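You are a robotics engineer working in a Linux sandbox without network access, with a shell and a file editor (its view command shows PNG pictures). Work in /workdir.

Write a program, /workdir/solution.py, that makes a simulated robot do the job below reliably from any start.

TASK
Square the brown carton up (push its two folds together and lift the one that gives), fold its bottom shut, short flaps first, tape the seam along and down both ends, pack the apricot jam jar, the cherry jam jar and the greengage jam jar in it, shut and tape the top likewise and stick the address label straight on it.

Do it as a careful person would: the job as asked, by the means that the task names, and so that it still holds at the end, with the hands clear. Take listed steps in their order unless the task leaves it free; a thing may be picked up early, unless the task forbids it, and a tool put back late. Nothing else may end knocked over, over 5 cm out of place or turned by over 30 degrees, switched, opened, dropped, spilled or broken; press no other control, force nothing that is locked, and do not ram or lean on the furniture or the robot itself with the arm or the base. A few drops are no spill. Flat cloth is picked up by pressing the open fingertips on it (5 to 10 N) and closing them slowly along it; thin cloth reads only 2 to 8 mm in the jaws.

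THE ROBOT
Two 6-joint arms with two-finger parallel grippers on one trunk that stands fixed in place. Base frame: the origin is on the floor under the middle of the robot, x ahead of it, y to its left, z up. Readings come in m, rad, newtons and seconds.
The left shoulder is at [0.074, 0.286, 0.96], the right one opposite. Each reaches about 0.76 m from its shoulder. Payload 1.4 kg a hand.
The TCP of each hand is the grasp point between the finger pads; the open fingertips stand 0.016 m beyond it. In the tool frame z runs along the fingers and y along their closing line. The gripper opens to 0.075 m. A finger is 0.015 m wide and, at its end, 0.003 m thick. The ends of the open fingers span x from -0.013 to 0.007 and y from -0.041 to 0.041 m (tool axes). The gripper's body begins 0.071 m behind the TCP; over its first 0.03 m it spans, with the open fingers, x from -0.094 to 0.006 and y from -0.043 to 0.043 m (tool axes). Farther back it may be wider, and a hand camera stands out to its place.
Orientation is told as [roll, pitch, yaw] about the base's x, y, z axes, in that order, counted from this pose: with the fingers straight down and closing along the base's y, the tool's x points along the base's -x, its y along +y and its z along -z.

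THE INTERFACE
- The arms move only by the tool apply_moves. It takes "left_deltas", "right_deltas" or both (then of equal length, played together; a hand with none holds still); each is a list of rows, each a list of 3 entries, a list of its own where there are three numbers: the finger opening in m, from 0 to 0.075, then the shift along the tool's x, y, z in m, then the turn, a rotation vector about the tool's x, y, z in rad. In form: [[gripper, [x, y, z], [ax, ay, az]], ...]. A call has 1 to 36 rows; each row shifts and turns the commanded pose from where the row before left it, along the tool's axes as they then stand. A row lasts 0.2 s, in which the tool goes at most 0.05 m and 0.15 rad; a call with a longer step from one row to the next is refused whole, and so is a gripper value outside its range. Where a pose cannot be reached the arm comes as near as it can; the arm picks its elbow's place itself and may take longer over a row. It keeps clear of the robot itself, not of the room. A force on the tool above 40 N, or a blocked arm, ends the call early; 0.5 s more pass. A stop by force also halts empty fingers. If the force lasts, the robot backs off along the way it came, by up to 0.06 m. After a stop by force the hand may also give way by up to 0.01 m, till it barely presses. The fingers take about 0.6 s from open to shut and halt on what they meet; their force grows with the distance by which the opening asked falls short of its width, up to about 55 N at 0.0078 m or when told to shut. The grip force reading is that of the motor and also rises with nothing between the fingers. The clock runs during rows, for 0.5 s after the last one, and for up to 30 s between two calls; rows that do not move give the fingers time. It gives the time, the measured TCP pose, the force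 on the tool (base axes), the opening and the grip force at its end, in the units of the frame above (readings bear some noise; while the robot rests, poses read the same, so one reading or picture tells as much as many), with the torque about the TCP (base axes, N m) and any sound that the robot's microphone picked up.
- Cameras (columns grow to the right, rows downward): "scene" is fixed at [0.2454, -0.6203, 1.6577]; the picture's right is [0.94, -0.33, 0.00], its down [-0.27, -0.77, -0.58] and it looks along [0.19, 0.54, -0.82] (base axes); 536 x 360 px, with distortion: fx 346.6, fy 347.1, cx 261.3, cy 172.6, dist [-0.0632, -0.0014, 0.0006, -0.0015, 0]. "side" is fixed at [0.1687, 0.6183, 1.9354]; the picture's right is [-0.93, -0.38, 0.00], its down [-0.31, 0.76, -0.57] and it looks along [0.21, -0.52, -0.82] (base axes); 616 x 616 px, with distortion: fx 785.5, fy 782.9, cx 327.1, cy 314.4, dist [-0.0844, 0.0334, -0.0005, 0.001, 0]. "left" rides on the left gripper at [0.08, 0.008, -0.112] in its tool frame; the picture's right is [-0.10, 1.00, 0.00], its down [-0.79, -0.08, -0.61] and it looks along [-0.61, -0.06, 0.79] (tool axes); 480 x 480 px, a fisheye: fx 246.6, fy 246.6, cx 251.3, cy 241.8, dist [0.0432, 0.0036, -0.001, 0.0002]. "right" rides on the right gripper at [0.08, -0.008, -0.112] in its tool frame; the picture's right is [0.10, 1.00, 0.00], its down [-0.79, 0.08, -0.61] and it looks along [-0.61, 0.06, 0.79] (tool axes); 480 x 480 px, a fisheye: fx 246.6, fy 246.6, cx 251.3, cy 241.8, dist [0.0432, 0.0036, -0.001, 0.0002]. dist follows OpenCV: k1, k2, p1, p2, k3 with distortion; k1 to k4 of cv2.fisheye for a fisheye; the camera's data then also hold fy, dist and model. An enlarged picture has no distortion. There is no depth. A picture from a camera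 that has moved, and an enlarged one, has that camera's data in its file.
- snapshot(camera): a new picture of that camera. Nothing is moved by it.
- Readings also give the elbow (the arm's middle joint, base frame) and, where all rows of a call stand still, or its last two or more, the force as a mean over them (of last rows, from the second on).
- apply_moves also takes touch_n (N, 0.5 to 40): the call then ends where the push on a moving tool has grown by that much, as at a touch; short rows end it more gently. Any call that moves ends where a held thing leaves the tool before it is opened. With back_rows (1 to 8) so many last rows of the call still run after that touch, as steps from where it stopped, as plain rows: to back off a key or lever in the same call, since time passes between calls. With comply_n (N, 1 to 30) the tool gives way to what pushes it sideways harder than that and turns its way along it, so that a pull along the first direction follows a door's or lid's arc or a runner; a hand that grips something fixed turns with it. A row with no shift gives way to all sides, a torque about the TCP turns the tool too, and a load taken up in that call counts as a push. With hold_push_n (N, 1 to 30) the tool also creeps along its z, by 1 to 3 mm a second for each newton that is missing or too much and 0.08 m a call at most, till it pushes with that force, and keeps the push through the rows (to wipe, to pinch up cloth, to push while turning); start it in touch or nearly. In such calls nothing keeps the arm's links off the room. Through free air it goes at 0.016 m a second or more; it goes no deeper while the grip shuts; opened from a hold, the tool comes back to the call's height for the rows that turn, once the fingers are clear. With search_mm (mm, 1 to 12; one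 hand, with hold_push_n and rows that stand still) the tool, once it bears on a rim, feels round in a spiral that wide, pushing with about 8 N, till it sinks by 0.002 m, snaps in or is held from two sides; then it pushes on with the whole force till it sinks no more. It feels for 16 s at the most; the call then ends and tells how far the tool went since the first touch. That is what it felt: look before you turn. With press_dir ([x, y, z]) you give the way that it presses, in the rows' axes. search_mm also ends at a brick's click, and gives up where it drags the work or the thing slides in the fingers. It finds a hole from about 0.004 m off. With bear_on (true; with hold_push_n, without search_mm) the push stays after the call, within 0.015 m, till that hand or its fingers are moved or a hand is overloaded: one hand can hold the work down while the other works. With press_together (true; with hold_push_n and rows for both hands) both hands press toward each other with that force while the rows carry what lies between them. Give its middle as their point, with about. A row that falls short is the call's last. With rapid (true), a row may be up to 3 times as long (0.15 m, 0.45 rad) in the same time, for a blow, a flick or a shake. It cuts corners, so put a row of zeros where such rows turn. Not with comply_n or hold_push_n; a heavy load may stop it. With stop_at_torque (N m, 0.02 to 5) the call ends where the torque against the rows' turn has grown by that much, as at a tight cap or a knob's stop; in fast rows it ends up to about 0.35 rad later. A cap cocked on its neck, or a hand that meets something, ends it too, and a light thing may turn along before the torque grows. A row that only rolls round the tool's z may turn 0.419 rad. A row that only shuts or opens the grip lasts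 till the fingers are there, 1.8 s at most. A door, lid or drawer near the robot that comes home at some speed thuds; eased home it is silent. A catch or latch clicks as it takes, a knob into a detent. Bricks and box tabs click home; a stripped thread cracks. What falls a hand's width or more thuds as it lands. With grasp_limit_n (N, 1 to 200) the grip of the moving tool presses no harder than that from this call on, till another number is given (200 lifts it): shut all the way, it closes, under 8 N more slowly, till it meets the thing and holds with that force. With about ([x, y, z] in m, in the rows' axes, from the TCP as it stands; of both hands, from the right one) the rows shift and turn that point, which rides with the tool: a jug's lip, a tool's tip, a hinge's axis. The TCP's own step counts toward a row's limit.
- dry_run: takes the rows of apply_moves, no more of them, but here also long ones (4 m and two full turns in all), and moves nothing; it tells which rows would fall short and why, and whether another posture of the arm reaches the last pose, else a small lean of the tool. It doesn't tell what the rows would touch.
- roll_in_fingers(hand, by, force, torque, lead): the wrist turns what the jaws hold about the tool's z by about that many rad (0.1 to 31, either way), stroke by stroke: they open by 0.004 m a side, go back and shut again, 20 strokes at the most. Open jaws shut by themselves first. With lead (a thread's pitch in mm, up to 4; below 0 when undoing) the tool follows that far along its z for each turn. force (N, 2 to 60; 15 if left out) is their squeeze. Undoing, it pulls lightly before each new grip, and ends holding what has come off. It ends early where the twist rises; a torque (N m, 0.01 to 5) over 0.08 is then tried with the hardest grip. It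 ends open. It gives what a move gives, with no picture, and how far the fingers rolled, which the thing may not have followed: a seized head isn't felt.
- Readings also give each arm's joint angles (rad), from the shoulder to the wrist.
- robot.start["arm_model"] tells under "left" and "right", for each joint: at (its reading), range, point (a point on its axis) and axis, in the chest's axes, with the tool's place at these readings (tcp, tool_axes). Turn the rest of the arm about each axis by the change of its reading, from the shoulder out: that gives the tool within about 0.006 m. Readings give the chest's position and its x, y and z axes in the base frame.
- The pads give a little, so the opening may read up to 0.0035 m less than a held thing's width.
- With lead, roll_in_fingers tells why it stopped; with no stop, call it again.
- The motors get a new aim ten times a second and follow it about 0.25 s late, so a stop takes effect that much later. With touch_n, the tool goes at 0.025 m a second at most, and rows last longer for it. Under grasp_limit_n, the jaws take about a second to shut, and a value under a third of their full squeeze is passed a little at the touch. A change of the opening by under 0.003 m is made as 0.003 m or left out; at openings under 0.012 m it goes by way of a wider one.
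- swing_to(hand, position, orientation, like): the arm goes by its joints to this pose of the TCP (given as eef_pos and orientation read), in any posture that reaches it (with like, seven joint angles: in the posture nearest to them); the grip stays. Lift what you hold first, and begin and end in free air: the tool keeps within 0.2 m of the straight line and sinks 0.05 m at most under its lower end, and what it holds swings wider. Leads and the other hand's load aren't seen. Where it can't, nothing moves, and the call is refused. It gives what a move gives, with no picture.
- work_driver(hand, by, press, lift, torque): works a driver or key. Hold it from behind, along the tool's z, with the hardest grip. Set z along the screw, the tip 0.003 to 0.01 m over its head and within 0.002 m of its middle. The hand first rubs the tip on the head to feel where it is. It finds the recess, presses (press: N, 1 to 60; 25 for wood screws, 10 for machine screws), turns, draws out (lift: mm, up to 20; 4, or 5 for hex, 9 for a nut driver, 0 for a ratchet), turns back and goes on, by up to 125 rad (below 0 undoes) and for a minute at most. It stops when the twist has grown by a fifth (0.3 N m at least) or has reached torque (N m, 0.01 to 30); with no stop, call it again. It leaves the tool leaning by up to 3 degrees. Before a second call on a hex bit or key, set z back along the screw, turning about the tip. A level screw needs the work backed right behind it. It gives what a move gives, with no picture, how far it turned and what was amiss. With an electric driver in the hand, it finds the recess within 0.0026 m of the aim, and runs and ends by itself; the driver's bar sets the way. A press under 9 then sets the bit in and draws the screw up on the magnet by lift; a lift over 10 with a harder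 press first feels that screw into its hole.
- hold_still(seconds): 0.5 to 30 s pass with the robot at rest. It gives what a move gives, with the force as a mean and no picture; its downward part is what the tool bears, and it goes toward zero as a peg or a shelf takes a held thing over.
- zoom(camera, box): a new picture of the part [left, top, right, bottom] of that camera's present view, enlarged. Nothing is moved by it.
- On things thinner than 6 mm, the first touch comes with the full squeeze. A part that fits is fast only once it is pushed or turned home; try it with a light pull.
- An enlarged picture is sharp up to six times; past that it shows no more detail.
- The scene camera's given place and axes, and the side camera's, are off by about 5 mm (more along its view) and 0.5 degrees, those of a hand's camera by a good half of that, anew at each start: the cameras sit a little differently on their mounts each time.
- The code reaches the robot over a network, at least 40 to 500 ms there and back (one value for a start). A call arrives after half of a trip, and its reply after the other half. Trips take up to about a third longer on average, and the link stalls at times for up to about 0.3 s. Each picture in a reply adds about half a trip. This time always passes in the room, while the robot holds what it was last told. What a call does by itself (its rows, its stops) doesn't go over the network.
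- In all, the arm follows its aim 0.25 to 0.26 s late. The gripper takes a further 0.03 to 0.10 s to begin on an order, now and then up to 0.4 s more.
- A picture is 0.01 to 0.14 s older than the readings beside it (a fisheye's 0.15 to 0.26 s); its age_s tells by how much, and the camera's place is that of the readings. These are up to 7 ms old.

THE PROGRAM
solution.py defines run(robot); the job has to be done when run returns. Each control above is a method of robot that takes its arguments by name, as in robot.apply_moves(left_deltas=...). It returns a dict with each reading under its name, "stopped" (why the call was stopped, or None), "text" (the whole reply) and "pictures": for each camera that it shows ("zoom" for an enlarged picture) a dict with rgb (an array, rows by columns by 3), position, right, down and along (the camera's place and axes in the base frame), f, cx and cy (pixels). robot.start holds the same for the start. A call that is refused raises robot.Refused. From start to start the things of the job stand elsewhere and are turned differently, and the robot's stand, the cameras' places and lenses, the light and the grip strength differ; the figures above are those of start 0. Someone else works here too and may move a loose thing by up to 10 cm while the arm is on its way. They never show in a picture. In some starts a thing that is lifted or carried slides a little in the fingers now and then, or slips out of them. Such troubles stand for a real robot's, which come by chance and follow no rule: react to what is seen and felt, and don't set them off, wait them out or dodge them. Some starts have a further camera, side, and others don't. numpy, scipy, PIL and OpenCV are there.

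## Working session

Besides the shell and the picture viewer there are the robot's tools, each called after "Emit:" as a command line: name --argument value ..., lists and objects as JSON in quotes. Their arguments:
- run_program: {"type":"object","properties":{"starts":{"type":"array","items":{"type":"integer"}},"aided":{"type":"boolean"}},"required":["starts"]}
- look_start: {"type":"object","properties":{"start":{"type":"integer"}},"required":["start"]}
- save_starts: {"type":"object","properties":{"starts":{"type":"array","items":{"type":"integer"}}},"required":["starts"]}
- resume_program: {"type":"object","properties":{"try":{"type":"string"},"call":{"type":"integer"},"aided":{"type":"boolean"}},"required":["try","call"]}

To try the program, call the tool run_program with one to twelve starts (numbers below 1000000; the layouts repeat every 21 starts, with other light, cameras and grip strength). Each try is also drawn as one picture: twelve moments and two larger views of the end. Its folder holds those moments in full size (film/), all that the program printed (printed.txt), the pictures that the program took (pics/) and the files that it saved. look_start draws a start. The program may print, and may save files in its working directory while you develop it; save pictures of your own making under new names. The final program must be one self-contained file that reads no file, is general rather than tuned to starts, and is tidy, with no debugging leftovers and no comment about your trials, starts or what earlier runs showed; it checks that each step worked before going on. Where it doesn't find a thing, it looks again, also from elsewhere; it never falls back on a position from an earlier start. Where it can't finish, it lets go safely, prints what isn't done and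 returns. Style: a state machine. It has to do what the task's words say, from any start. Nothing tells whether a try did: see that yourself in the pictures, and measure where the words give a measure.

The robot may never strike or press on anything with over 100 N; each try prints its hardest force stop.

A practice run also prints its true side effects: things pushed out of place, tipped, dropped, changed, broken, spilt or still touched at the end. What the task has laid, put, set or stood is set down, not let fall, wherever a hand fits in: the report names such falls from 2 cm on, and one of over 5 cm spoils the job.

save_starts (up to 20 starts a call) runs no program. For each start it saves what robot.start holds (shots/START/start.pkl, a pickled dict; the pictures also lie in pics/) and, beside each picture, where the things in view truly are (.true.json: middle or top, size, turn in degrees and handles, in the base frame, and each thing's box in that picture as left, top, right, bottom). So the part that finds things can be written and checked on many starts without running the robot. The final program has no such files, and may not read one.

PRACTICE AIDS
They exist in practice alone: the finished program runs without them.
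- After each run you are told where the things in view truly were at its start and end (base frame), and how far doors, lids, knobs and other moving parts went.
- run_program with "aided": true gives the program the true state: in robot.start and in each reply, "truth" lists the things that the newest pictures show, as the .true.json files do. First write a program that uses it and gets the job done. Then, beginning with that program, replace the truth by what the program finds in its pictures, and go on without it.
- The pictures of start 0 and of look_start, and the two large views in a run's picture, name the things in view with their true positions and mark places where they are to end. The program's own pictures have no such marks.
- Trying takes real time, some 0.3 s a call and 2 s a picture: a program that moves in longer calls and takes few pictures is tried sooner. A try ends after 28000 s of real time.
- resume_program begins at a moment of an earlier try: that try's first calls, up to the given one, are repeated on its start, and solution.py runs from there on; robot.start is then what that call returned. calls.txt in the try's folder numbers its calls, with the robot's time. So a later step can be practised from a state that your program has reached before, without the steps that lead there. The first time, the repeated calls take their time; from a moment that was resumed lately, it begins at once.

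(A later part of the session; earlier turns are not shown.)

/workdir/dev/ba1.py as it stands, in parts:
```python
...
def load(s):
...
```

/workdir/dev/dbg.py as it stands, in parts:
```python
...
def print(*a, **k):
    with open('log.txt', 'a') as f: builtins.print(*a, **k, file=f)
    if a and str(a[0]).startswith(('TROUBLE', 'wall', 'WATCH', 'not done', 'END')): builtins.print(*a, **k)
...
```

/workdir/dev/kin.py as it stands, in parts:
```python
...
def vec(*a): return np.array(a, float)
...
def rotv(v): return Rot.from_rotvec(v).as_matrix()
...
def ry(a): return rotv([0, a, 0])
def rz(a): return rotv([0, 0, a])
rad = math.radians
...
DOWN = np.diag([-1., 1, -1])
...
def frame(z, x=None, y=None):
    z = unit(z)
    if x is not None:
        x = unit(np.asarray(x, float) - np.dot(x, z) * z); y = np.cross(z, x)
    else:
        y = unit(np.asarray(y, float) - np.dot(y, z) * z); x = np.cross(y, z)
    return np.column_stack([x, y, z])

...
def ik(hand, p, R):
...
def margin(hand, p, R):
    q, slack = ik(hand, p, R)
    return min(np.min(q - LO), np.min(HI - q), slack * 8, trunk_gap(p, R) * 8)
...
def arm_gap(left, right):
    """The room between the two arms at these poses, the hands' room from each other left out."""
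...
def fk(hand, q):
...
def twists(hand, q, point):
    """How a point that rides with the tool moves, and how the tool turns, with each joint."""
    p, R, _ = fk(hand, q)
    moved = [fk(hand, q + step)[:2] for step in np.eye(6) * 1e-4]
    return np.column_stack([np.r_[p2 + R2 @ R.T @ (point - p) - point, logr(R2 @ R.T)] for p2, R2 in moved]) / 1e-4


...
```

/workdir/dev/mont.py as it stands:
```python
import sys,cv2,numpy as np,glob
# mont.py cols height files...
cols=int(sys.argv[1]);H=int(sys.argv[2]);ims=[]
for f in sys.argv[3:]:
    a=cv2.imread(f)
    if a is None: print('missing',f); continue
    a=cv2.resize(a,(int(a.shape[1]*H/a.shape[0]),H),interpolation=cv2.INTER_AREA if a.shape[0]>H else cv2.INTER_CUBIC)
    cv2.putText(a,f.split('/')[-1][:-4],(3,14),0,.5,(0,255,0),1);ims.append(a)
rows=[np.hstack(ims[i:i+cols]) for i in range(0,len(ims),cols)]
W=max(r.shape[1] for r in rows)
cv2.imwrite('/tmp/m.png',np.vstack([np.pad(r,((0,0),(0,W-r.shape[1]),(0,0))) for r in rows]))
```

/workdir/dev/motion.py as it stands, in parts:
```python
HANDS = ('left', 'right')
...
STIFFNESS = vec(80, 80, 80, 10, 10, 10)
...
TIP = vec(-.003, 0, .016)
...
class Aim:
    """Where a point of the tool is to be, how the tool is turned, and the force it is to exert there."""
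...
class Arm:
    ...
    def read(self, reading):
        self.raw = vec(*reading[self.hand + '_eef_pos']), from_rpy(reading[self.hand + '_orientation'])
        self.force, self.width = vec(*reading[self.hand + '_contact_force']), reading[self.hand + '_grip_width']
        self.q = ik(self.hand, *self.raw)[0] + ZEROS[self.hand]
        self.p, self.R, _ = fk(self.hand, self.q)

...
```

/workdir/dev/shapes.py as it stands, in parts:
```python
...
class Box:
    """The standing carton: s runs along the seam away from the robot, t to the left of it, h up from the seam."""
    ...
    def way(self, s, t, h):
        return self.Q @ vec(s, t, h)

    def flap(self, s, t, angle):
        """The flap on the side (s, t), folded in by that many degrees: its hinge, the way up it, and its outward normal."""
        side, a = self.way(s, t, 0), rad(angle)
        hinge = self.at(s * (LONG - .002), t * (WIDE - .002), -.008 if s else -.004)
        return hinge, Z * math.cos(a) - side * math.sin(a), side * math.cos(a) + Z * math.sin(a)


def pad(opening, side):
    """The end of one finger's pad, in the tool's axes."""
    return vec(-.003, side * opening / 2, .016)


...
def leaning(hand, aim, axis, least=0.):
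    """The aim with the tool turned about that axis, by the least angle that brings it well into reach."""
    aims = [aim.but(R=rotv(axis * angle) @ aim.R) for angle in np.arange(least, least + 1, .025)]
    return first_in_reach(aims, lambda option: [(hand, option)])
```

View /tmp/m.png

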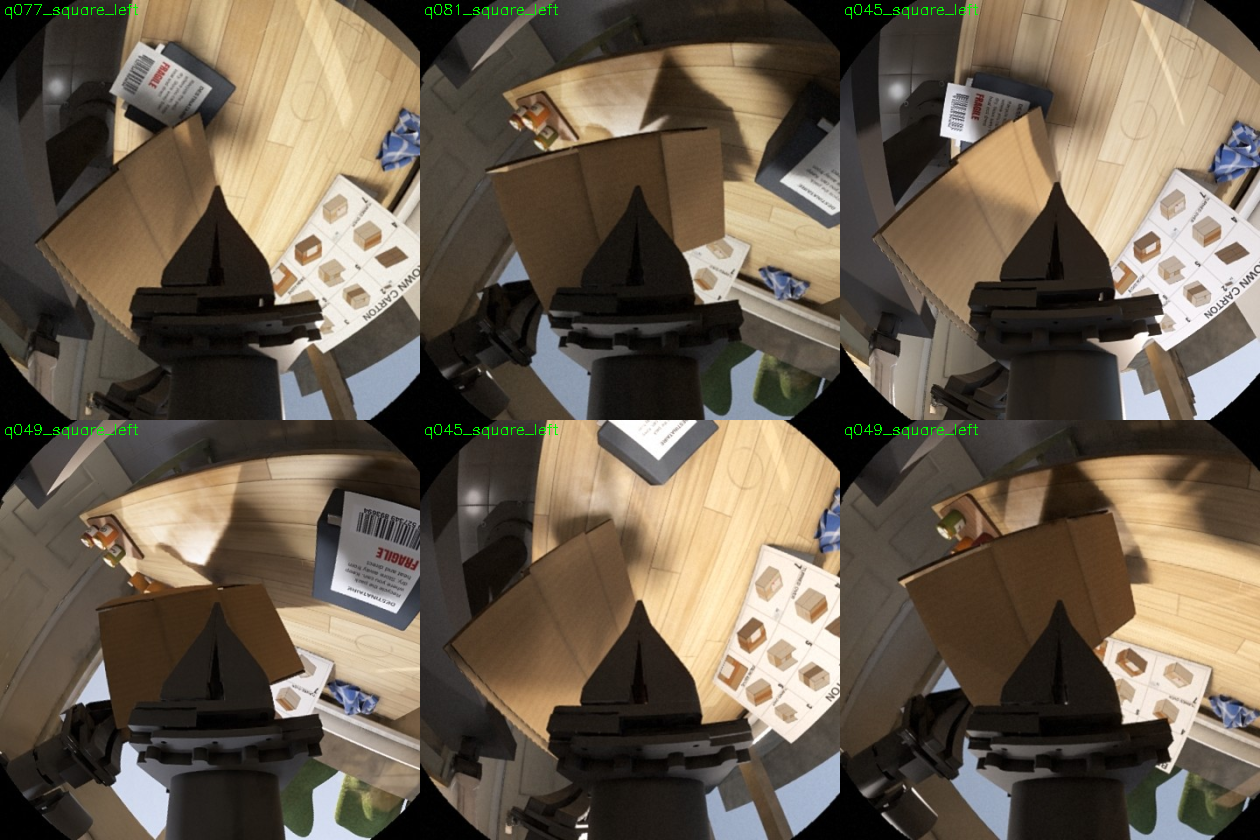

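```bash
cd /workdir; cat > /tmp/door.py <<'E'
exec(open('/workdir/dev/kin.py').read()+open('/workdir/dev/motion.py').read()+open('/workdir/dev/shapes.py').read())
SKEW, HELD_AT = .1, .235
def hanging(place, yaw, tilt):
    Q = rz(yaw) @ ry(math.pi / 2 - tilt)
    aim = Aim(place, Q @ rz(SKEW) @ ry(-math.pi / 2) @ rz(math.pi / 2) @ DOWN, 0, point=TIP)
    return aim, Q @ -Y, Q @ -X, Q @ Z
def door(place,tilt,angle, force, gap=.007, yaw=.35):
    hold, e, d, w = hanging(place, yaw, tilt)
    a = rad(angle)
    along, out = -math.cos(a) * e - math.sin(a) * w, math.cos(a) * w - math.sin(a) * e
    touch = place - e * (HELD_AT - .15) - d * .06 + w * .008 + along * .12 + out * gap
    lean = np.interp(angle, [0, 70], [.3, 1.1])
    low=place - e * (HELD_AT - .15) - d*.205+along*.15
    return dict(left=Aim(touch, frame(-d - lean * out, x=along), 0, -out * force, TIP), right=hold),low,low+e*.21
for x in .34,.38,.42:
  for z in 1.02,1.06,1.10:
    for y in -.02,.04:
      best=None
      for tilt in np.arange(.3,1.1,.05):
        D=[door(vec(x,y,z),tilt,a,0) for a in (0,30,60,90,130)]
        m=[min(margin(h,d[0][h].tcp,d[0][h].R) for d in D) for h in HANDS]
        g=min(arm_gap(*[(d[0][h].tcp,d[0][h].R) for h in HANDS]) for d in D)
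        if min(m)>.1: print(x,y,z,'tilt %.2f'%tilt,np.round(m,2),'gap %.3f'%g,'low %.3f'%min(d[1][2] for d in D),'minx %.3f'%min(d[1][0] for d in D)); break
      else: print(x,y,z,'none')
E
OMP_NUM_THREADS=1 timeout 100 python3 /tmp/door.py
cat > /tmp/fs.py <<'E'
exec(open('/workdir/dev/kin.py').read()+open('/workdir/dev/motion.py').read()+open('/workdir/dev/shapes.py').read())
def path(box):
    offset=0
    def near(angle, force, gap=.004):
        hinge, up, out = box.flap(-1, 0, angle)
        R = frame(rotv(-box.w * np.interp(angle, [0, 45, 90], [.2, .35, 1.1])) @ -Z, x=-box.w)
        opening, t = (.036, -.003 - offset * (1 - angle / 100)) if angle < 80 else (.014, -.039)
        return Aim(hinge + box.way(box.skew * t * (angle == 0), t, 0) + up * np.interp(angle, [48, 92], [.06, .054]) + out * gap, R, opening, -out * force, pad(opening, 1))
    def far(angle, force, gap=.004):
        hinge, up, out = box.flap(1, 0, angle)
        aim = Aim(hinge - box.w * .003 + up * .063 + out * gap, frame(-Z, x=-box.w), .075, -out * force, pad(.075, -1) + X * .005)
        return leaning('right', aim, box.e, .3)
    out=[]
    for a,b,f in (0,0,0),(16,13,4),(32,26,6),(48,40,7),(72,50,3.5),(92,60,3.5),(98,78,3.5),(98,98,3.5):
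        l,r=near(a,f),far(b,f); P=[]
        for h,aim in ('left',l),('right',r):
            q=ik(h,aim.tcp,aim.R)[0]; P.append(fk(h,q+twists(h,q,aim.p)[:3].T@aim.force/STIFFNESS)[:2])
        out.append((min(arm_gap(P[0],(r.tcp,r.R)),arm_gap((l.tcp,l.R),P[1]),arm_gap(*P)),margin('left',l.tcp,l.R),margin('right',r.tcp,r.R)))
    return np.array(out)
for seam in .174,.103:
  for x,y,yaw in (.45,0,-30),(.42,-.016,-30),(.48,0,-30),(.45,.04,-30),(.45,0,-20),(.45,0,-40),(.45,0,-50):
    o=path(Box((x,y),rad(yaw),seam)); print(seam,x,y,yaw,np.round(o[:,0]*1e3),np.round(o[:,1:].min(0),2))
E
OMP_NUM_THREADS=1 timeout 100 python3 /tmp/fs.py
```

```text
0.34 -0.02 1.02 tilt 0.30 [0.21 0.3 ] gap 0.027 low 0.780 minx 0.225
0.34 0.04 1.02 tilt 0.30 [0.11 0.2 ] gap 0.025 low 0.780 minx 0.225
0.34 -0.02 1.06 tilt 0.45 [0.12 0.34] gap 0.024 low 0.810 minx 0.259
0.34 0.04 1.06 tilt 0.40 [0.11 0.16] gap 0.029 low 0.813 minx 0.248
0.34 -0.02 1.1 tilt 0.75 [0.12 0.6 ] gap 0.019 low 0.848 minx 0.327
0.34 0.04 1.1 tilt 0.65 [0.11 0.39] gap 0.030 low 0.846 minx 0.305
0.38 -0.02 1.02 tilt 0.30 [0.18 0.27] gap 0.031 low 0.780 minx 0.265
0.38 0.04 1.02 tilt 0.30 [0.2  0.13] gap 0.028 low 0.780 minx 0.265
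0.38 -0.02 1.06 tilt 0.45 [0.12 0.33] gap 0.028 low 0.810 minx 0.299
0.38 0.04 1.06 tilt 0.40 [0.12 0.1 ] gap 0.032 low 0.813 minx 0.288
0.38 -0.02 1.1 tilt 0.70 [0.12 0.55] gap 0.025 low 0.847 minx 0.356
0.38 0.04 1.1 tilt 0.60 [0.1  0.24] gap 0.030 low 0.846 minx 0.333
0.42 -0.02 1.02 tilt 0.30 [0.14 0.2 ] gap 0.034 low 0.780 minx 0.305
0.42 0.04 1.02 tilt 0.40 [0.26 0.19] gap 0.031 low 0.773 minx 0.328
0.42 -0.02 1.06 tilt 0.50 [0.13 0.38] gap 0.030 low 0.808 minx 0.350
0.42 0.04 1.06 tilt 0.50 [0.18 0.16] gap 0.030 low 0.808 minx 0.350
0.42 -0.02 1.1 tilt 0.70 [0.12 0.56] gap 0.030 low 0.847 minx 0.396
0.42 0.04 1.1 tilt 0.60 [0.1  0.13] gap 0.030 low 0.846 minx 0.373
0.174 0.45 0 -30 [66. 45. 24. 15. 52. 88. 89. 80.] [0.37 0.08]
0.174 0.42 -0.016 -30 [65. 29.  8.  6. 54. 88. 88. 80.] [0.33 0.1 ]
0.174 0.48 0 -30 [65. 48. 34. 22. 49. 88. 89. 78.] [0.33 0.08]
0.174 0.45 0.04 -30 [66. 49. 28. 17. 51. 88. 89. 78.] [0.39 0.09]
0.174 0.45 0 -20 [66. 41. 19. 11. 53. 87. 88. 80.] [0.18 0.09]
0.174 0.45 0 -40 [69. 46. 18.  9. 52. 89. 89. 80.] [0.36 0.1 ]
0.174 0.45 0 -50 [74. 37.  9. -1. 54. 88. 87. 80.] [0.33 0.09]
0.103 0.45 0 -30 [67. 26.  7.  6. 55. 89. 90. 79.] [0.39 0.09]
0.103 0.42 -0.016 -30 [62. 25.  7.  5. 56. 89. 90. 80.] [0.33 0.29]
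0.103 0.48 0 -30 [67. 41. 17. 12. 55. 88. 90. 78.] [0.42 0.08]
0.103 0.45 0.04 -30 [68. 42. 16.  9. 56. 89. 91. 78.] [0.36 0.08]
0.103 0.45 0 -20 [63. 23.  0. -1. 57. 88. 89. 79.] [0.18 0.08]
0.103 0.45 0 -40 [72. 39. 14.  7. 55. 90. 90. 79.] [0.46 0.14]
0.103 0.45 0 -50 [75. 36.  9.  0. 56. 89. 88. 80.] [0.5  0.23]
```

```bash
cd /workdir; sed -n '/mark fold_short/,/mark fold_long/p' runs/092_start5/log.txt | cut -c1-150 | head -14; sed -n '/call 291/,$p' runs/092_start3/log.txt | cut -c1-150 | head -12; python3 dev/mont.py 4 400 runs/092_start5/q*fold_short_*.jpg runs/092_start8/q*fold_short_*.jpg
```

```text
== mark fold_short call 57 t=104.3
box [0.4305 0.0047 0.906 ] -20.000000000000004 78.10000000000001
16 3.5 l p [0.349 0.004 0.955] err [ 13.  -5. -10.] deg [ 0.5 -1.6  0.7] F [-1.1 -1.   3.1] w 0.036 m 0.11
16 3.5 r p [ 0.507 -0.023  0.966] err [-10.   6.  -2.] deg [0.1 2.1 0.8] F [-1.8 -2.2 -2.2] w 0.0747 m 0.09
    bbf=0 bw=89 fbf=-1 ftf=-1 lbf=56 ltf=-1 lw=91 rbf=5 rtf=1 rw=91 [0.409, 0.012, 0.911] -25.0 tilt 89
32 2.0 l p [0.353 0.012 0.941] err [  0.   3. -18.] deg [2.6 1.1 0.1] F [-1.  -1.5  4.1] w 0.036 m 0.14
32 2.0 r p [ 0.5   -0.021  0.964] err [-4.  5. -0.] deg [0.3 1.  0.5] F [ 0.6 -1.5 -0.3] w 0.0747 m 0.09
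    bbf=-0 bw=87 fbf=-1 ftf=-1 lbf=68 ltf=-1 lw=93 rbf=5 rtf=1 rw=93 [0.405, 0.019, 0.91] -27.0 tilt 89
48 2.0 l p [0.355 0.014 0.932] err [-12.   6. -18.] deg [ 2.8  2.7 -0.7] F [-1.3 -2.3  5.1] w 0.036 m 0.16
48 2.0 r p [ 0.495 -0.023  0.954] err [ 3. -3. -3.] deg [-0.8 -0.4 -0. ] F [ 2.9 -0.7  0.5] w 0.0749 m 0.10
    bbf=-2 bw=87 fbf=-1 ftf=-1 lbf=75 ltf=-1 lw=93 rbf=8 rtf=1 rw=93 [0.404, 0.021, 0.906] -29.0 tilt 90
48 3.3 l p [0.356 0.014 0.931] err [-11.   6. -18.] deg [ 2.7  2.6 -0.8] F [-2.4 -1.3  5.9] w 0.0362 m 0.16
48 3.3 r p [ 0.493 -0.023  0.953] err [ 2. -2. -4.] deg [-0.8 -0.1 -0.3] F [ 1.3 -2.5  2. ] w 0.0749 m 0.10
    bbf=-2 bw=87 fbf=-1 ftf=-1 lbf=75 ltf=-1 lw=93 rbf=9 rtf=1 rw=93 [0.404, 0.021, 0.906] -29.0 tilt 90
== mark fold_short call 291 t=581.8
box [ 0.4348 -0.0049  0.748 ] -29.999999999999993 89.8
16 3.5 l p [0.357 0.034 0.897] err [ 2. -3.  3.] deg [-0.4 -0.6 -0. ] F [-5.5  2.2  1.1] w 0.036 m 0.37
16 3.5 r p [ 0.495 -0.044  0.882] err [-18.  10. -15.] deg [-0.6  4.3  0.9] F [3.1 2.6 0.5] w 0.075 m 0.21
    bbf=90 btf=-0 bw=90 fbf=90 ftf=1 lbf=90 ltf=-14 lw=90 rtf=13 rw=90 [0.435, -0.005, 0.748] 150.0 tilt 90
32 2.0 l p [0.367 0.029 0.893] err [-1. -1.  5.] deg [-0.1 -0.  -0.3] F [-2.7  0.9  4.4] w 0.036 m 0.38
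32 2.0 r p [ 0.489 -0.039  0.881] err [-13.   8. -13.] deg [-0.3  3.8  0.8] F [4.1 2.5 0.6] w 0.075 m 0.27
    bbf=90 btf=-0 bw=90 fbf=90 ftf=1 lbf=90 ltf=-14 lw=90 rtf=13 rw=90 [0.447, -0.011, 0.748] 150.0 tilt 90
48 2.0 l p [0.369 0.028 0.882] err [-11.   5.   4.] deg [ 0.7  2.  -0.4] F [-0.9  0.4  4.2] w 0.036 m 0.38
48 2.0 r p [ 0.479 -0.033  0.872] err [-12.   7. -14.] deg [-0.4  3.8  0.7] F [3.1 1.8 1. ] w 0.075 m 0.34
    bbf=90 btf=-0 bw=90 fbf=90 ftf=1 lbf=90 ltf=-14 lw=90 rtf=17 rw=90 [0.447, -0.011, 0.748] 150.0 tilt 90
[304] stopped in row 12 (left hand): the held thing left the tool; the commanded pose is now the measured one []
```

View /tmp/m.png

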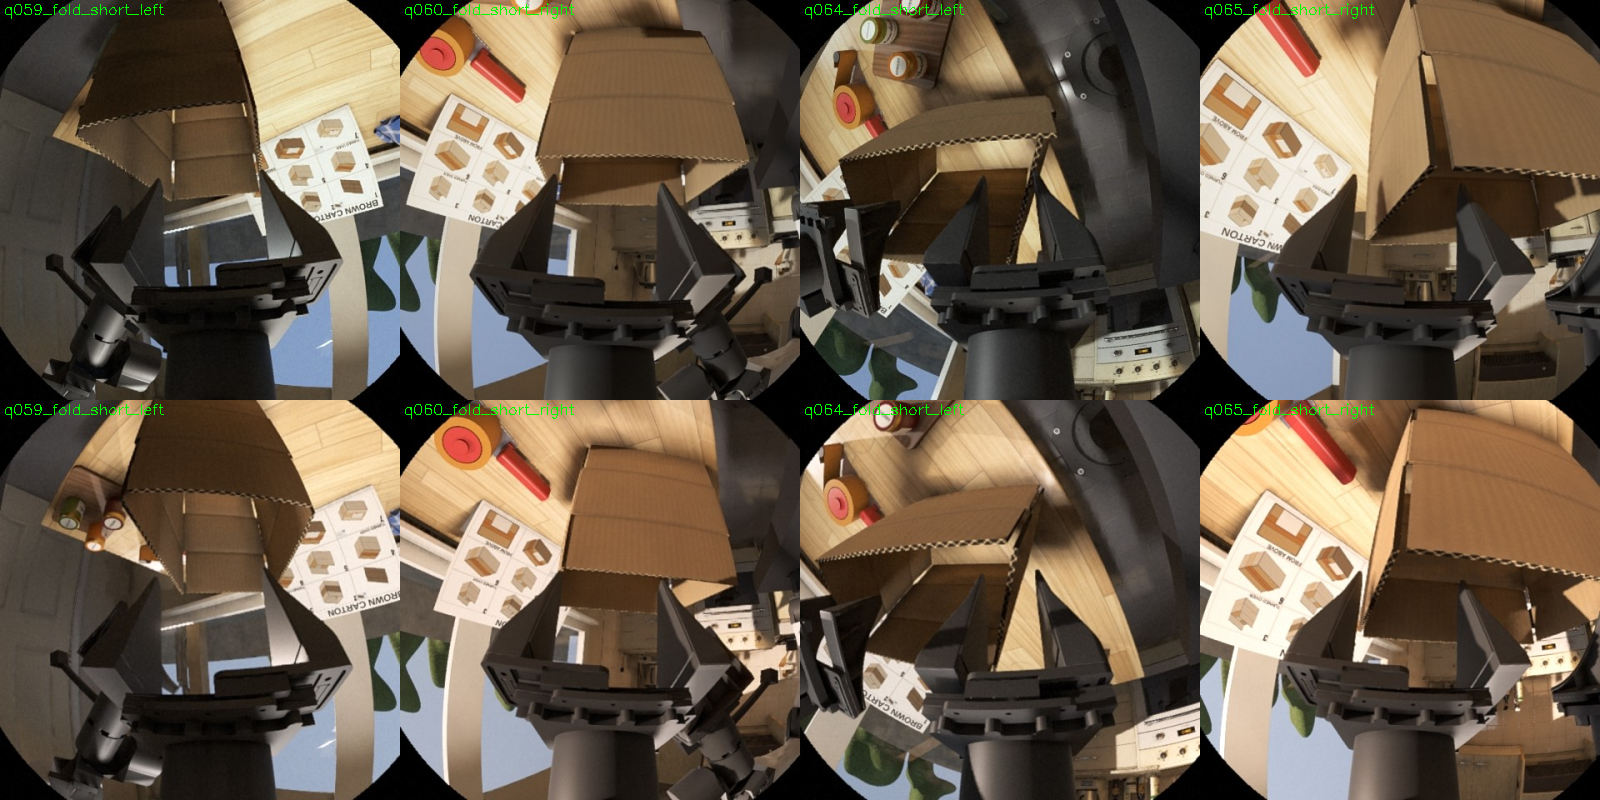

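```bash
cd /workdir; cat dev/see0.py dev/off.py; python3 dev/mont.py 6 270 runs/092_start5/q0[01]*calibrate*.jpg runs/092_start5/q02*survey_[lr]*.jpg runs/092_start5/q0*pry*.jpg runs/092_start5/q0*square_left.jpg
```

```text
def unblocked(picture, hands):
    """Marks the picture's pixels that neither the lens's rim nor these hands cover; a hand is a pose and an opening."""
    clear = np.ones(picture['rgb'].shape[:2], np.uint8)
    if picture.get('model') == 'fisheye':
        rows, columns = np.indices(clear.shape)
        clear[np.hypot(columns - picture['cx'], rows - picture['cy']) > picture['f'] * 1.1] = 0
    for p, R, opening in hands:
        g = opening / 2
        parts = [[(x, y, z) for x in (-.094, .008) for y in (-.05, .05) for z in (-.068, -.1)],
                 [(x, y, z) for x in (-.08, -.008) for y in (-.035, .035) for z in (-.1, -.2)]]
        for side in -1, 1:
            slices = [[(x, side * y, z) for x in (low, .007) for y in (g - .001, g + thick)]
                      for z, low, thick in ((.017, -.013, .004), (-.045, -.047, .022), (-.07, -.094, .042))]
            parts += [slices[0] + slices[1], slices[1] + slices[2]]
        for part in parts:
            corners = p + np.array(part) @ R.T
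            share = np.linspace(0, 1, 5)[:, None, None, None]
            points = (corners[:, None] * share + corners * (1 - share)).reshape(-1, 3)
            points = points[(points - picture['position']) @ picture['axes'][:, 2] > .005]
            if len(points) > 2:
                outline = cv2.convexHull(np.clip(project(picture, points), -9999, 9999).astype(np.int32))
                cv2.fillConvexPoly(clear, outline, 0)
    return {**picture, 'clear': cv2.erode(clear, np.ones((9, 9), np.uint8))}


class View:
    """A picture laid out on a plane: columns run along `right`, rows along `down`, `step` metres apart."""
    def __init__(self, picture, centre, size, step, right=-Y, down=-X):
        self.centre, self.step, self.right, self.down = centre, step, right, down
        self.shape = round(size[1] / step), round(size[0] / step)
        rows, columns = np.indices(self.shape)
        pixels = project(picture, self.place(columns, rows)).astype(np.float32)
        self.rgb = cv2.remap(picture['rgb'], pixels, None, cv2.INTER_LINEAR, borderMode=cv2.BORDER_REPLICATE).astype(np.float32)
        self.seen = cv2.remap(picture['clear'], pixels, None, cv2.INTER_NEAREST) > 0

    def place(self, column, row):
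        across, along = np.asarray(column) - (self.shape[1] - 1) / 2, np.asarray(row) - (self.shape[0] - 1) / 2
        return self.centre + self.step * (across[..., None] * self.right + along[..., None] * self.down)


def best_fit(layers, yaws, reach):
    """Slides and turns a pattern over level views of one size. A layer is a view, its evidence and the weights
    as a function of the thing's own x and y. Gives the best score, place and yaw."""
    view = layers[0][0]
    offsets = np.arange(-round(reach / view.step), round(reach / view.step) + 1) * view.step
    grid = offsets[None, :, None] * view.right + offsets[:, None, None] * view.down
    best = None
    for yaw in yaws:
        x, y = grid @ rz(yaw)[:, 0], grid @ rz(yaw)[:, 1]
        score = sum(cv2.filter2D(((evidence - .5) * layer.seen).astype(np.float32), -1, weights(x, y).astype(np.float32),
                                 borderType=cv2.BORDER_CONSTANT) for layer, evidence, weights in layers)
        row, column = np.unravel_index(score.argmax(), score.shape)
        if best is None or score[row, column] > best[0]:
            best = float(score[row, column]), view.place(column, row), yaw
    return best


def contrast(distance, band):
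    """Weights that take the mean inside an outline less the mean in a band round it, given the distance from it."""
    inside, around = np.clip(.5 - distance / .002, 0, 1), np.clip(.5 - np.abs(distance - band / 2) / .002 + band / .004, 0, 1)
    return inside / inside.sum() - around / around.sum()


def rectangle(x, y, half_x, half_y):
    return np.maximum(np.abs(x) - half_x, np.abs(y) - half_y)


def redness(rgb):
    r, g, b = np.moveaxis(rgb, -1, 0)
    return np.clip(((r - g) - 1.5 * np.abs(g - b)) / (r + 30) * 8, 0, 1)


def locate_gun(picture, centre, size, step):
    """The tape gun on its side, by its red hub and handle: score, the place to grip, the way toward its head."""
    hub, handle = (View(picture, vec(centre[0], centre[1], TABLE + z), size, step) for z in (.054, .029))
    return best_fit([(hub, redness(hub.rgb), lambda x, y: contrast(np.hypot(x - .0905, y - .0257) - .037, .012) / 2),
                     (handle, redness(handle.rgb), lambda x, y: contrast(rectangle(x + .038, y, .062, .016), .016) / 2)],
                    np.radians(np.arange(-116, -63, 2)), .145)
import pickle,json,glob,sys
for _f in ['kin.py','motion.py','shapes.py','main.py']+sorted(glob.glob('/workdir/dev/see*.py')): exec(open(_f if _f[0]=='/' else '/workdir/dev/'+_f).read())
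np.set_printoptions(precision=3, suppress=True, linewidth=170)
def truth(start):
    T={}
    for f in glob.glob(f'/workdir/shots/{start}/pics/*.true.json'):
        for t in json.load(open(f))['things']: T[t['name'].replace('brown carton ','')]=t
    return T
def shot(i): return pickle.load(open(f'/workdir/shots/{i}/start.pkl','rb'))
def sheet(ims, cols, names=None, out='/tmp/m.png'):
    ims=[np.clip(np.dstack([i]*3) if i.ndim==2 else i,0,255).astype(np.uint8) for i in ims]
    H=max(i.shape[0] for i in ims); W=max(i.shape[1] for i in ims); rows=-(-len(ims)//cols)
    M=np.zeros((rows*(H+2),cols*(W+2),3),np.uint8)
    for k,i in enumerate(ims):
        y,x=k//cols*(H+2),k%cols*(W+2); M[y:y+i.shape[0],x:x+i.shape[1]]=i
        cv2.putText(M,str(names[k] if names else k),(x+2,y+12),0,.4,(0,255,0),1)
    cv2.imwrite(out,M[...,::-1])
```

View /tmp/m.png

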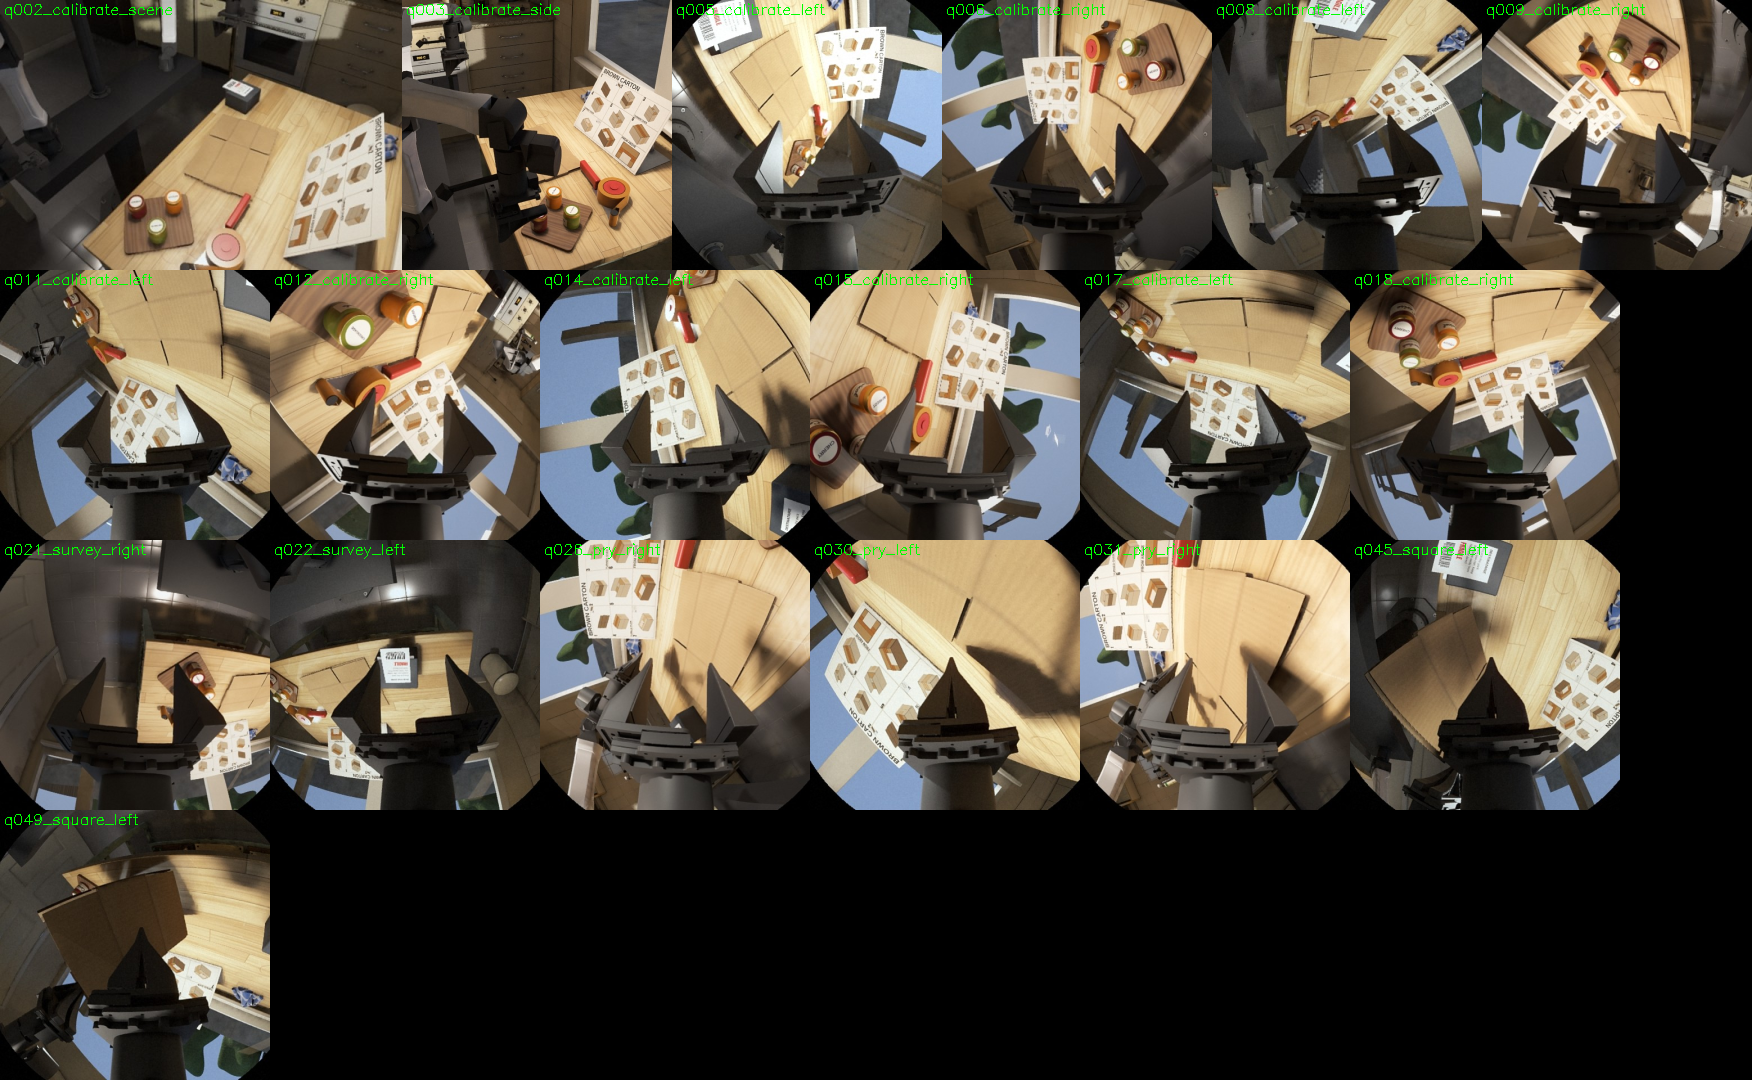

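```bash
cd /workdir; ls runs/092_start3/*.pkl | sed 's/.*\///' | grep ^q | tr '\n' ' ' | sed 's/\.pkl//g'; python3 - <<'E'
import pickle,glob,numpy as np,math
np.set_printoptions(precision=4,suppress=True)
def show(f):
    p,tr,h,TT=pickle.load(open(f,'rb')); print(f)
    T={t['name'].replace('brown carton ',''):t for t in tr}
    i=T.get('inside') or TT['inside']; a=math.radians(i['yaw']); Q=np.array([[math.cos(a),-math.sin(a),0],[math.sin(a),math.cos(a),0],[0,0,1]]); o=np.array(i['top'])*[1,1,0]+[0,0,.74]
    print(i)
    for k,t in T.items():
        if 'flap' in k or 'wall' in k or k=='brown carton': print('  ',k,(np.array(t['centre'])-o)@Q,t['size'],t.get('now'),t.get('yaw'),t.get('tilt'))
show(sorted(glob.glob('runs/092_start3/q*calibrate_scene.pkl'))[0])
show(sorted(glob.glob('runs/092_start3/q*fold_long_left.pkl'))[0])
show(sorted(glob.glob('runs/092_start3/q*tip_over_right.pkl'))[0])
show(sorted(glob.glob('runs/092_start3/q*pack_right.pkl'))[0])
E
```

```text
q002_calibrate_scene q003_calibrate_side q005_calibrate_left q006_calibrate_right q008_calibrate_left q009_calibrate_right q011_calibrate_left q012_calibrate_right q014_calibrate_left q015_calibrate_right q017_calibrate_left q018_calibrate_right q020_survey_scene q021_survey_right q022_survey_left q023_survey_side q024_survey_scene q026_pry_right q030_pry_left q031_pry_right q044_pry_right q048_pry_left q049_pry_right q058_pry_right q062_pry_left q063_pry_right q077_square_left q081_square_left q089_stand_scene q091_fold_short_left q092_fold_short_right q096_fold_short_left q097_fold_short_right q105_fold_long_left q120_fold_long_left q133_fold_long_left q134_fold_long_right q136_fetch_gun_scene q140_fetch_gun_right q148_aim_gun_left q152_aim_gun_left q156_aim_gun_left q188_tape_left q196_tip_over_left q197_tip_over_right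 q202_tip_over_left q203_tip_over_right q212_tip_over_scene q214_turn_over_left q218_turn_over_left q228_turn_over_scene q230_pack_right q232_pack_right q236_pack_right q243_pack_right q249_pack_right q251_pack_right q253_pack_right q257_pack_right q264_pack_right q270_pack_right q272_pack_right q274_pack_right q278_pack_right q285_pack_right q291_pack_right q293_fold_short_left q294_fold_short_right q298_fold_short_left q299_fold_short_right q307_fold_long_left q313_fold_long_scene runs/092_start3/q002_calibrate_scene.pkl
{'name': 'brown carton inside', 'top': [0.408, 0.075, 0.818], 'size': [0.198, 0.138], 'yaw': -90.0}
   brown carton [0.    0.042 0.002] [0.21, 0.096, 0.004] None -90.0 0
runs/092_start3/q105_fold_long_left.pkl
{'name': 'brown carton inside', 'top': [0.44, 0.058, 0.906], 'size': [0.198, 0.138], 'yaw': -30.0}
   brown carton [-0.0003 -0.0775  0.124 ] [0.21, 0.096, 0.004] None -30.0 90Traceback (most recent call last):
  File "<stdin>", line 11, in <module>
  File "<stdin>", line 9, in show
KeyError: 'size'
```

```bash
cd /workdir; python3 - <<'E'
import pickle,glob,numpy as np,math
np.set_printoptions(precision=4,suppress=True)
def show(f):
    p,tr,h,TT=pickle.load(open(f,'rb')); print(f)
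    T={t['name'].replace('brown carton ',''):t for t in tr}
    i=T.get('inside') or TT['inside']; a=math.radians(i['yaw']); Q=np.array([[math.cos(a),-math.sin(a),0],[math.sin(a),math.cos(a),0],[0,0,1]]); o=np.array(i['top'])*[1,1,0]+[0,0,.74]
    print(i)
    for k,t in T.items():
        if 'flap' in k or 'wall' in k or k=='brown carton': print('  ',k,(np.array(t['centre'])-o)@Q,t.get('size'),t.get('now'),{a:((np.array(v)-o)@Q).round(4).tolist() for a,v in t.items() if a in('hinge','pivot','point','on_axis')})
    return T
T=show(sorted(glob.glob('runs/092_start3/q*calibrate_left.pkl'))[0])
T=show(sorted(glob.glob('runs/092_start3/q*fold_short_left.pkl'))[0]); print(T['left bottom flap'])
show(sorted(glob.glob('runs/092_start3/q*tip_over_right.pkl'))[0])
show(sorted(glob.glob('runs/092_start3/q*pack_right.pkl'))[0])
E
python3 dev/mont.py 6 300 runs/092_start3/q{105,120,133,134,148,152,156,188,196,197,212,214,218,228,230,232,236,243,291,293,294}*.jpg
```

```text
runs/092_start3/q005_calibrate_left.pkl
{'name': 'brown carton inside', 'top': [0.408, 0.075, 0.818], 'size': [0.198, 0.138], 'yaw': -90.0}
   brown carton [0.    0.042 0.002] [0.21, 0.096, 0.004] None {}
   right bottom flap [ 0.18  -0.04   0.004] None -0.0 {'pivot': [0.18, -0.002, 0.004]}
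   left bottom flap [-0.03  -0.04   0.008] None 0.0 {'pivot': [-0.03, -0.002, 0.008]}
   back bottom flap [ 0.15  -0.044  0.011] None 0.0 {'pivot': [0.15, -0.006, 0.011]}
   front bottom flap [-0.    -0.044  0.002] None 0.0 {'pivot': [-0.0, -0.006, 0.002]}
   left wall [-0.03   0.042  0.008] None 2.0 {'pivot': [0.045, 0.042, 0.009]}
   back wall [0.15  0.042 0.011] None 178.0 {'pivot': [0.255, 0.042, 0.009]}
   left top flap [-0.03   0.125  0.008] None 0.0 {'pivot': [-0.03, 0.087, 0.008]}
   back top flap [0.15  0.129 0.011] None 0.0 {'pivot': [0.15, 0.091, 0.011]}
runs/092_start3/q091_fold_short_left.pkl
{'name': 'brown carton inside', 'top': [0.423, 0.071, 0.906], 'size': [0.198, 0.138], 'yaw': -29.0}
   brown carton [ 0.0001 -0.0765  0.124 ] [0.21, 0.096, 0.004] None {}
   front bottom flap [ 0.0001 -0.0765  0.21  ] None -0.6 {'pivot': [0.0001, -0.0765, 0.172]}
   left bottom flap [-0.0804 -0.0034  0.206 ] None 1.3 {'pivot': [-0.0804, -0.0034, 0.168]}
   back bottom flap [0.052  0.0711 0.21  ] None -5.1 {'pivot': [0.0517, 0.0676, 0.172]}
   left wall [-0.0804 -0.0034  0.124 ] None 69.8 {'pivot': [-0.053, 0.0667, 0.124]}
   right bottom flap [ 0.1323 -0.0056  0.206 ] None 0.4 {'pivot': [0.1323, -0.0056, 0.168]}
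   back wall [0.0517 0.0676 0.124 ] None 110.2 {'pivot': [0.1565, 0.0662, 0.124]}
   right wall [ 0.1332 -0.0051  0.124 ] None 69.8 {'pivot': [0.1043, -0.0748, 0.124]}
   front top flap [ 0.     -0.0743  0.038 ] None 3.8 {'pivot': [0.0001, -0.0765, 0.076]}
   left top flap [-0.0891 -0.0002  0.043 ] None -13.8 {'pivot': [-0.0804, -0.0034, 0.08]}
   back top flap [0.0517 0.0676 0.038 ] None 0.2 {'pivot': [0.0517, 0.0676, 0.076]}
{'name': 'brown carton left bottom flap', 'centre': [0.351, 0.107, 0.946], 'handles': [[0.37, 0.122, 0.976]], 'moves': 'turns', 'axis': [0.76, 0.65, 0.0], 'pivot': [0.351, 0.107, 0.908], 'now': 1.3, 'shut_open': [90.0, 0.0]}
runs/092_start3/q197_tip_over_right.pkl
{'name': 'brown carton inside', 'top': [0.449, -0.006, 0.906], 'size': [0.198, 0.138], 'yaw': -30.0}
   brown carton [ 0.0001 -0.0762  0.124 ] [0.21, 0.096, 0.004] None {}
   left bottom flap [-0.0686  0.0008  0.168 ] None 89.9 {'pivot': [-0.1067, 0.0008, 0.168]}
   front bottom flap [ 0.     -0.0381  0.172 ] None 90.2 {'pivot': [0.0001, -0.0762, 0.172]}
   back bottom flap [0.0003 0.0394 0.172 ] None 90.3 {'pivot': [0.0003, 0.0775, 0.172]}
   right bottom flap [0.069  0.0006 0.168 ] None 89.9 {'pivot': [0.107, 0.0006, 0.168]}
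   left wall [-0.1067  0.0008  0.124 ] None 89.8 {'pivot': [-0.1049, 0.0757, 0.124]}
   back wall [0.0003 0.0775 0.124 ] None 90.2 {'pivot': [0.1052, 0.0758, 0.124]}
   right wall [0.107  0.0006 0.124 ] None 89.8 {'pivot': [0.1053, -0.0743, 0.124]}
   front top flap [-0.     -0.0739  0.038 ] None 4.0 {'pivot': [0.0001, -0.0762, 0.076]}
   left top flap [-0.1156  0.0002  0.043 ] None -13.8 {'pivot': [-0.1067, 0.0008, 0.08]}
   right top flap [0.107  0.0006 0.042 ] None 0.2 {'pivot': [0.107, 0.0006, 0.08]}
runs/092_start3/q230_pack_right.pkl
{'name': 'brown carton inside', 'top': [0.435, -0.005, 0.748], 'size': [0.198, 0.138], 'yaw': 150.0}
   brown carton [-0.0001  0.0762  0.05  ] [0.21, 0.096, 0.004] None {}
   front top flap [-0.0001  0.0762  0.136 ] None 1.1 {'pivot': [-0.0001, 0.0762, 0.098]}
   left top flap [-0.1165 -0.0003  0.131 ] None -13.7 {'pivot': [-0.107, -0.0006, 0.094]}
   right top flap [0.1062 0.0001 0.132 ] None 1.2 {'pivot': [0.1067, -0.0008, 0.094]}
   back top flap [-0.0003 -0.0775  0.136 ] None 0.3 {'pivot': [-0.0003, -0.0775, 0.098]}
   left wall [-0.107  -0.0006  0.05  ] None 89.8 {'pivot': [-0.1052, -0.0758, 0.05]}
   front bottom flap [-0.      0.0381  0.002 ] None 90.1 {'pivot': [-0.0001, 0.0762, 0.002]}
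   left bottom flap [-0.069  -0.0006  0.005 ] None 89.8 {'pivot': [-0.107, -0.0006, 0.006]}
   right wall [ 0.1067 -0.0008  0.05  ] None 89.8 {'pivot': [0.1049, 0.0744, 0.05]}
   back wall [-0.0003 -0.0775  0.05  ] None 90.2 {'pivot': [0.1049, -0.0757, 0.05]}
   right bottom flap [ 0.0686 -0.0008  0.005 ] None 89.8 {'pivot': [0.1067, -0.0008, 0.006]}
```

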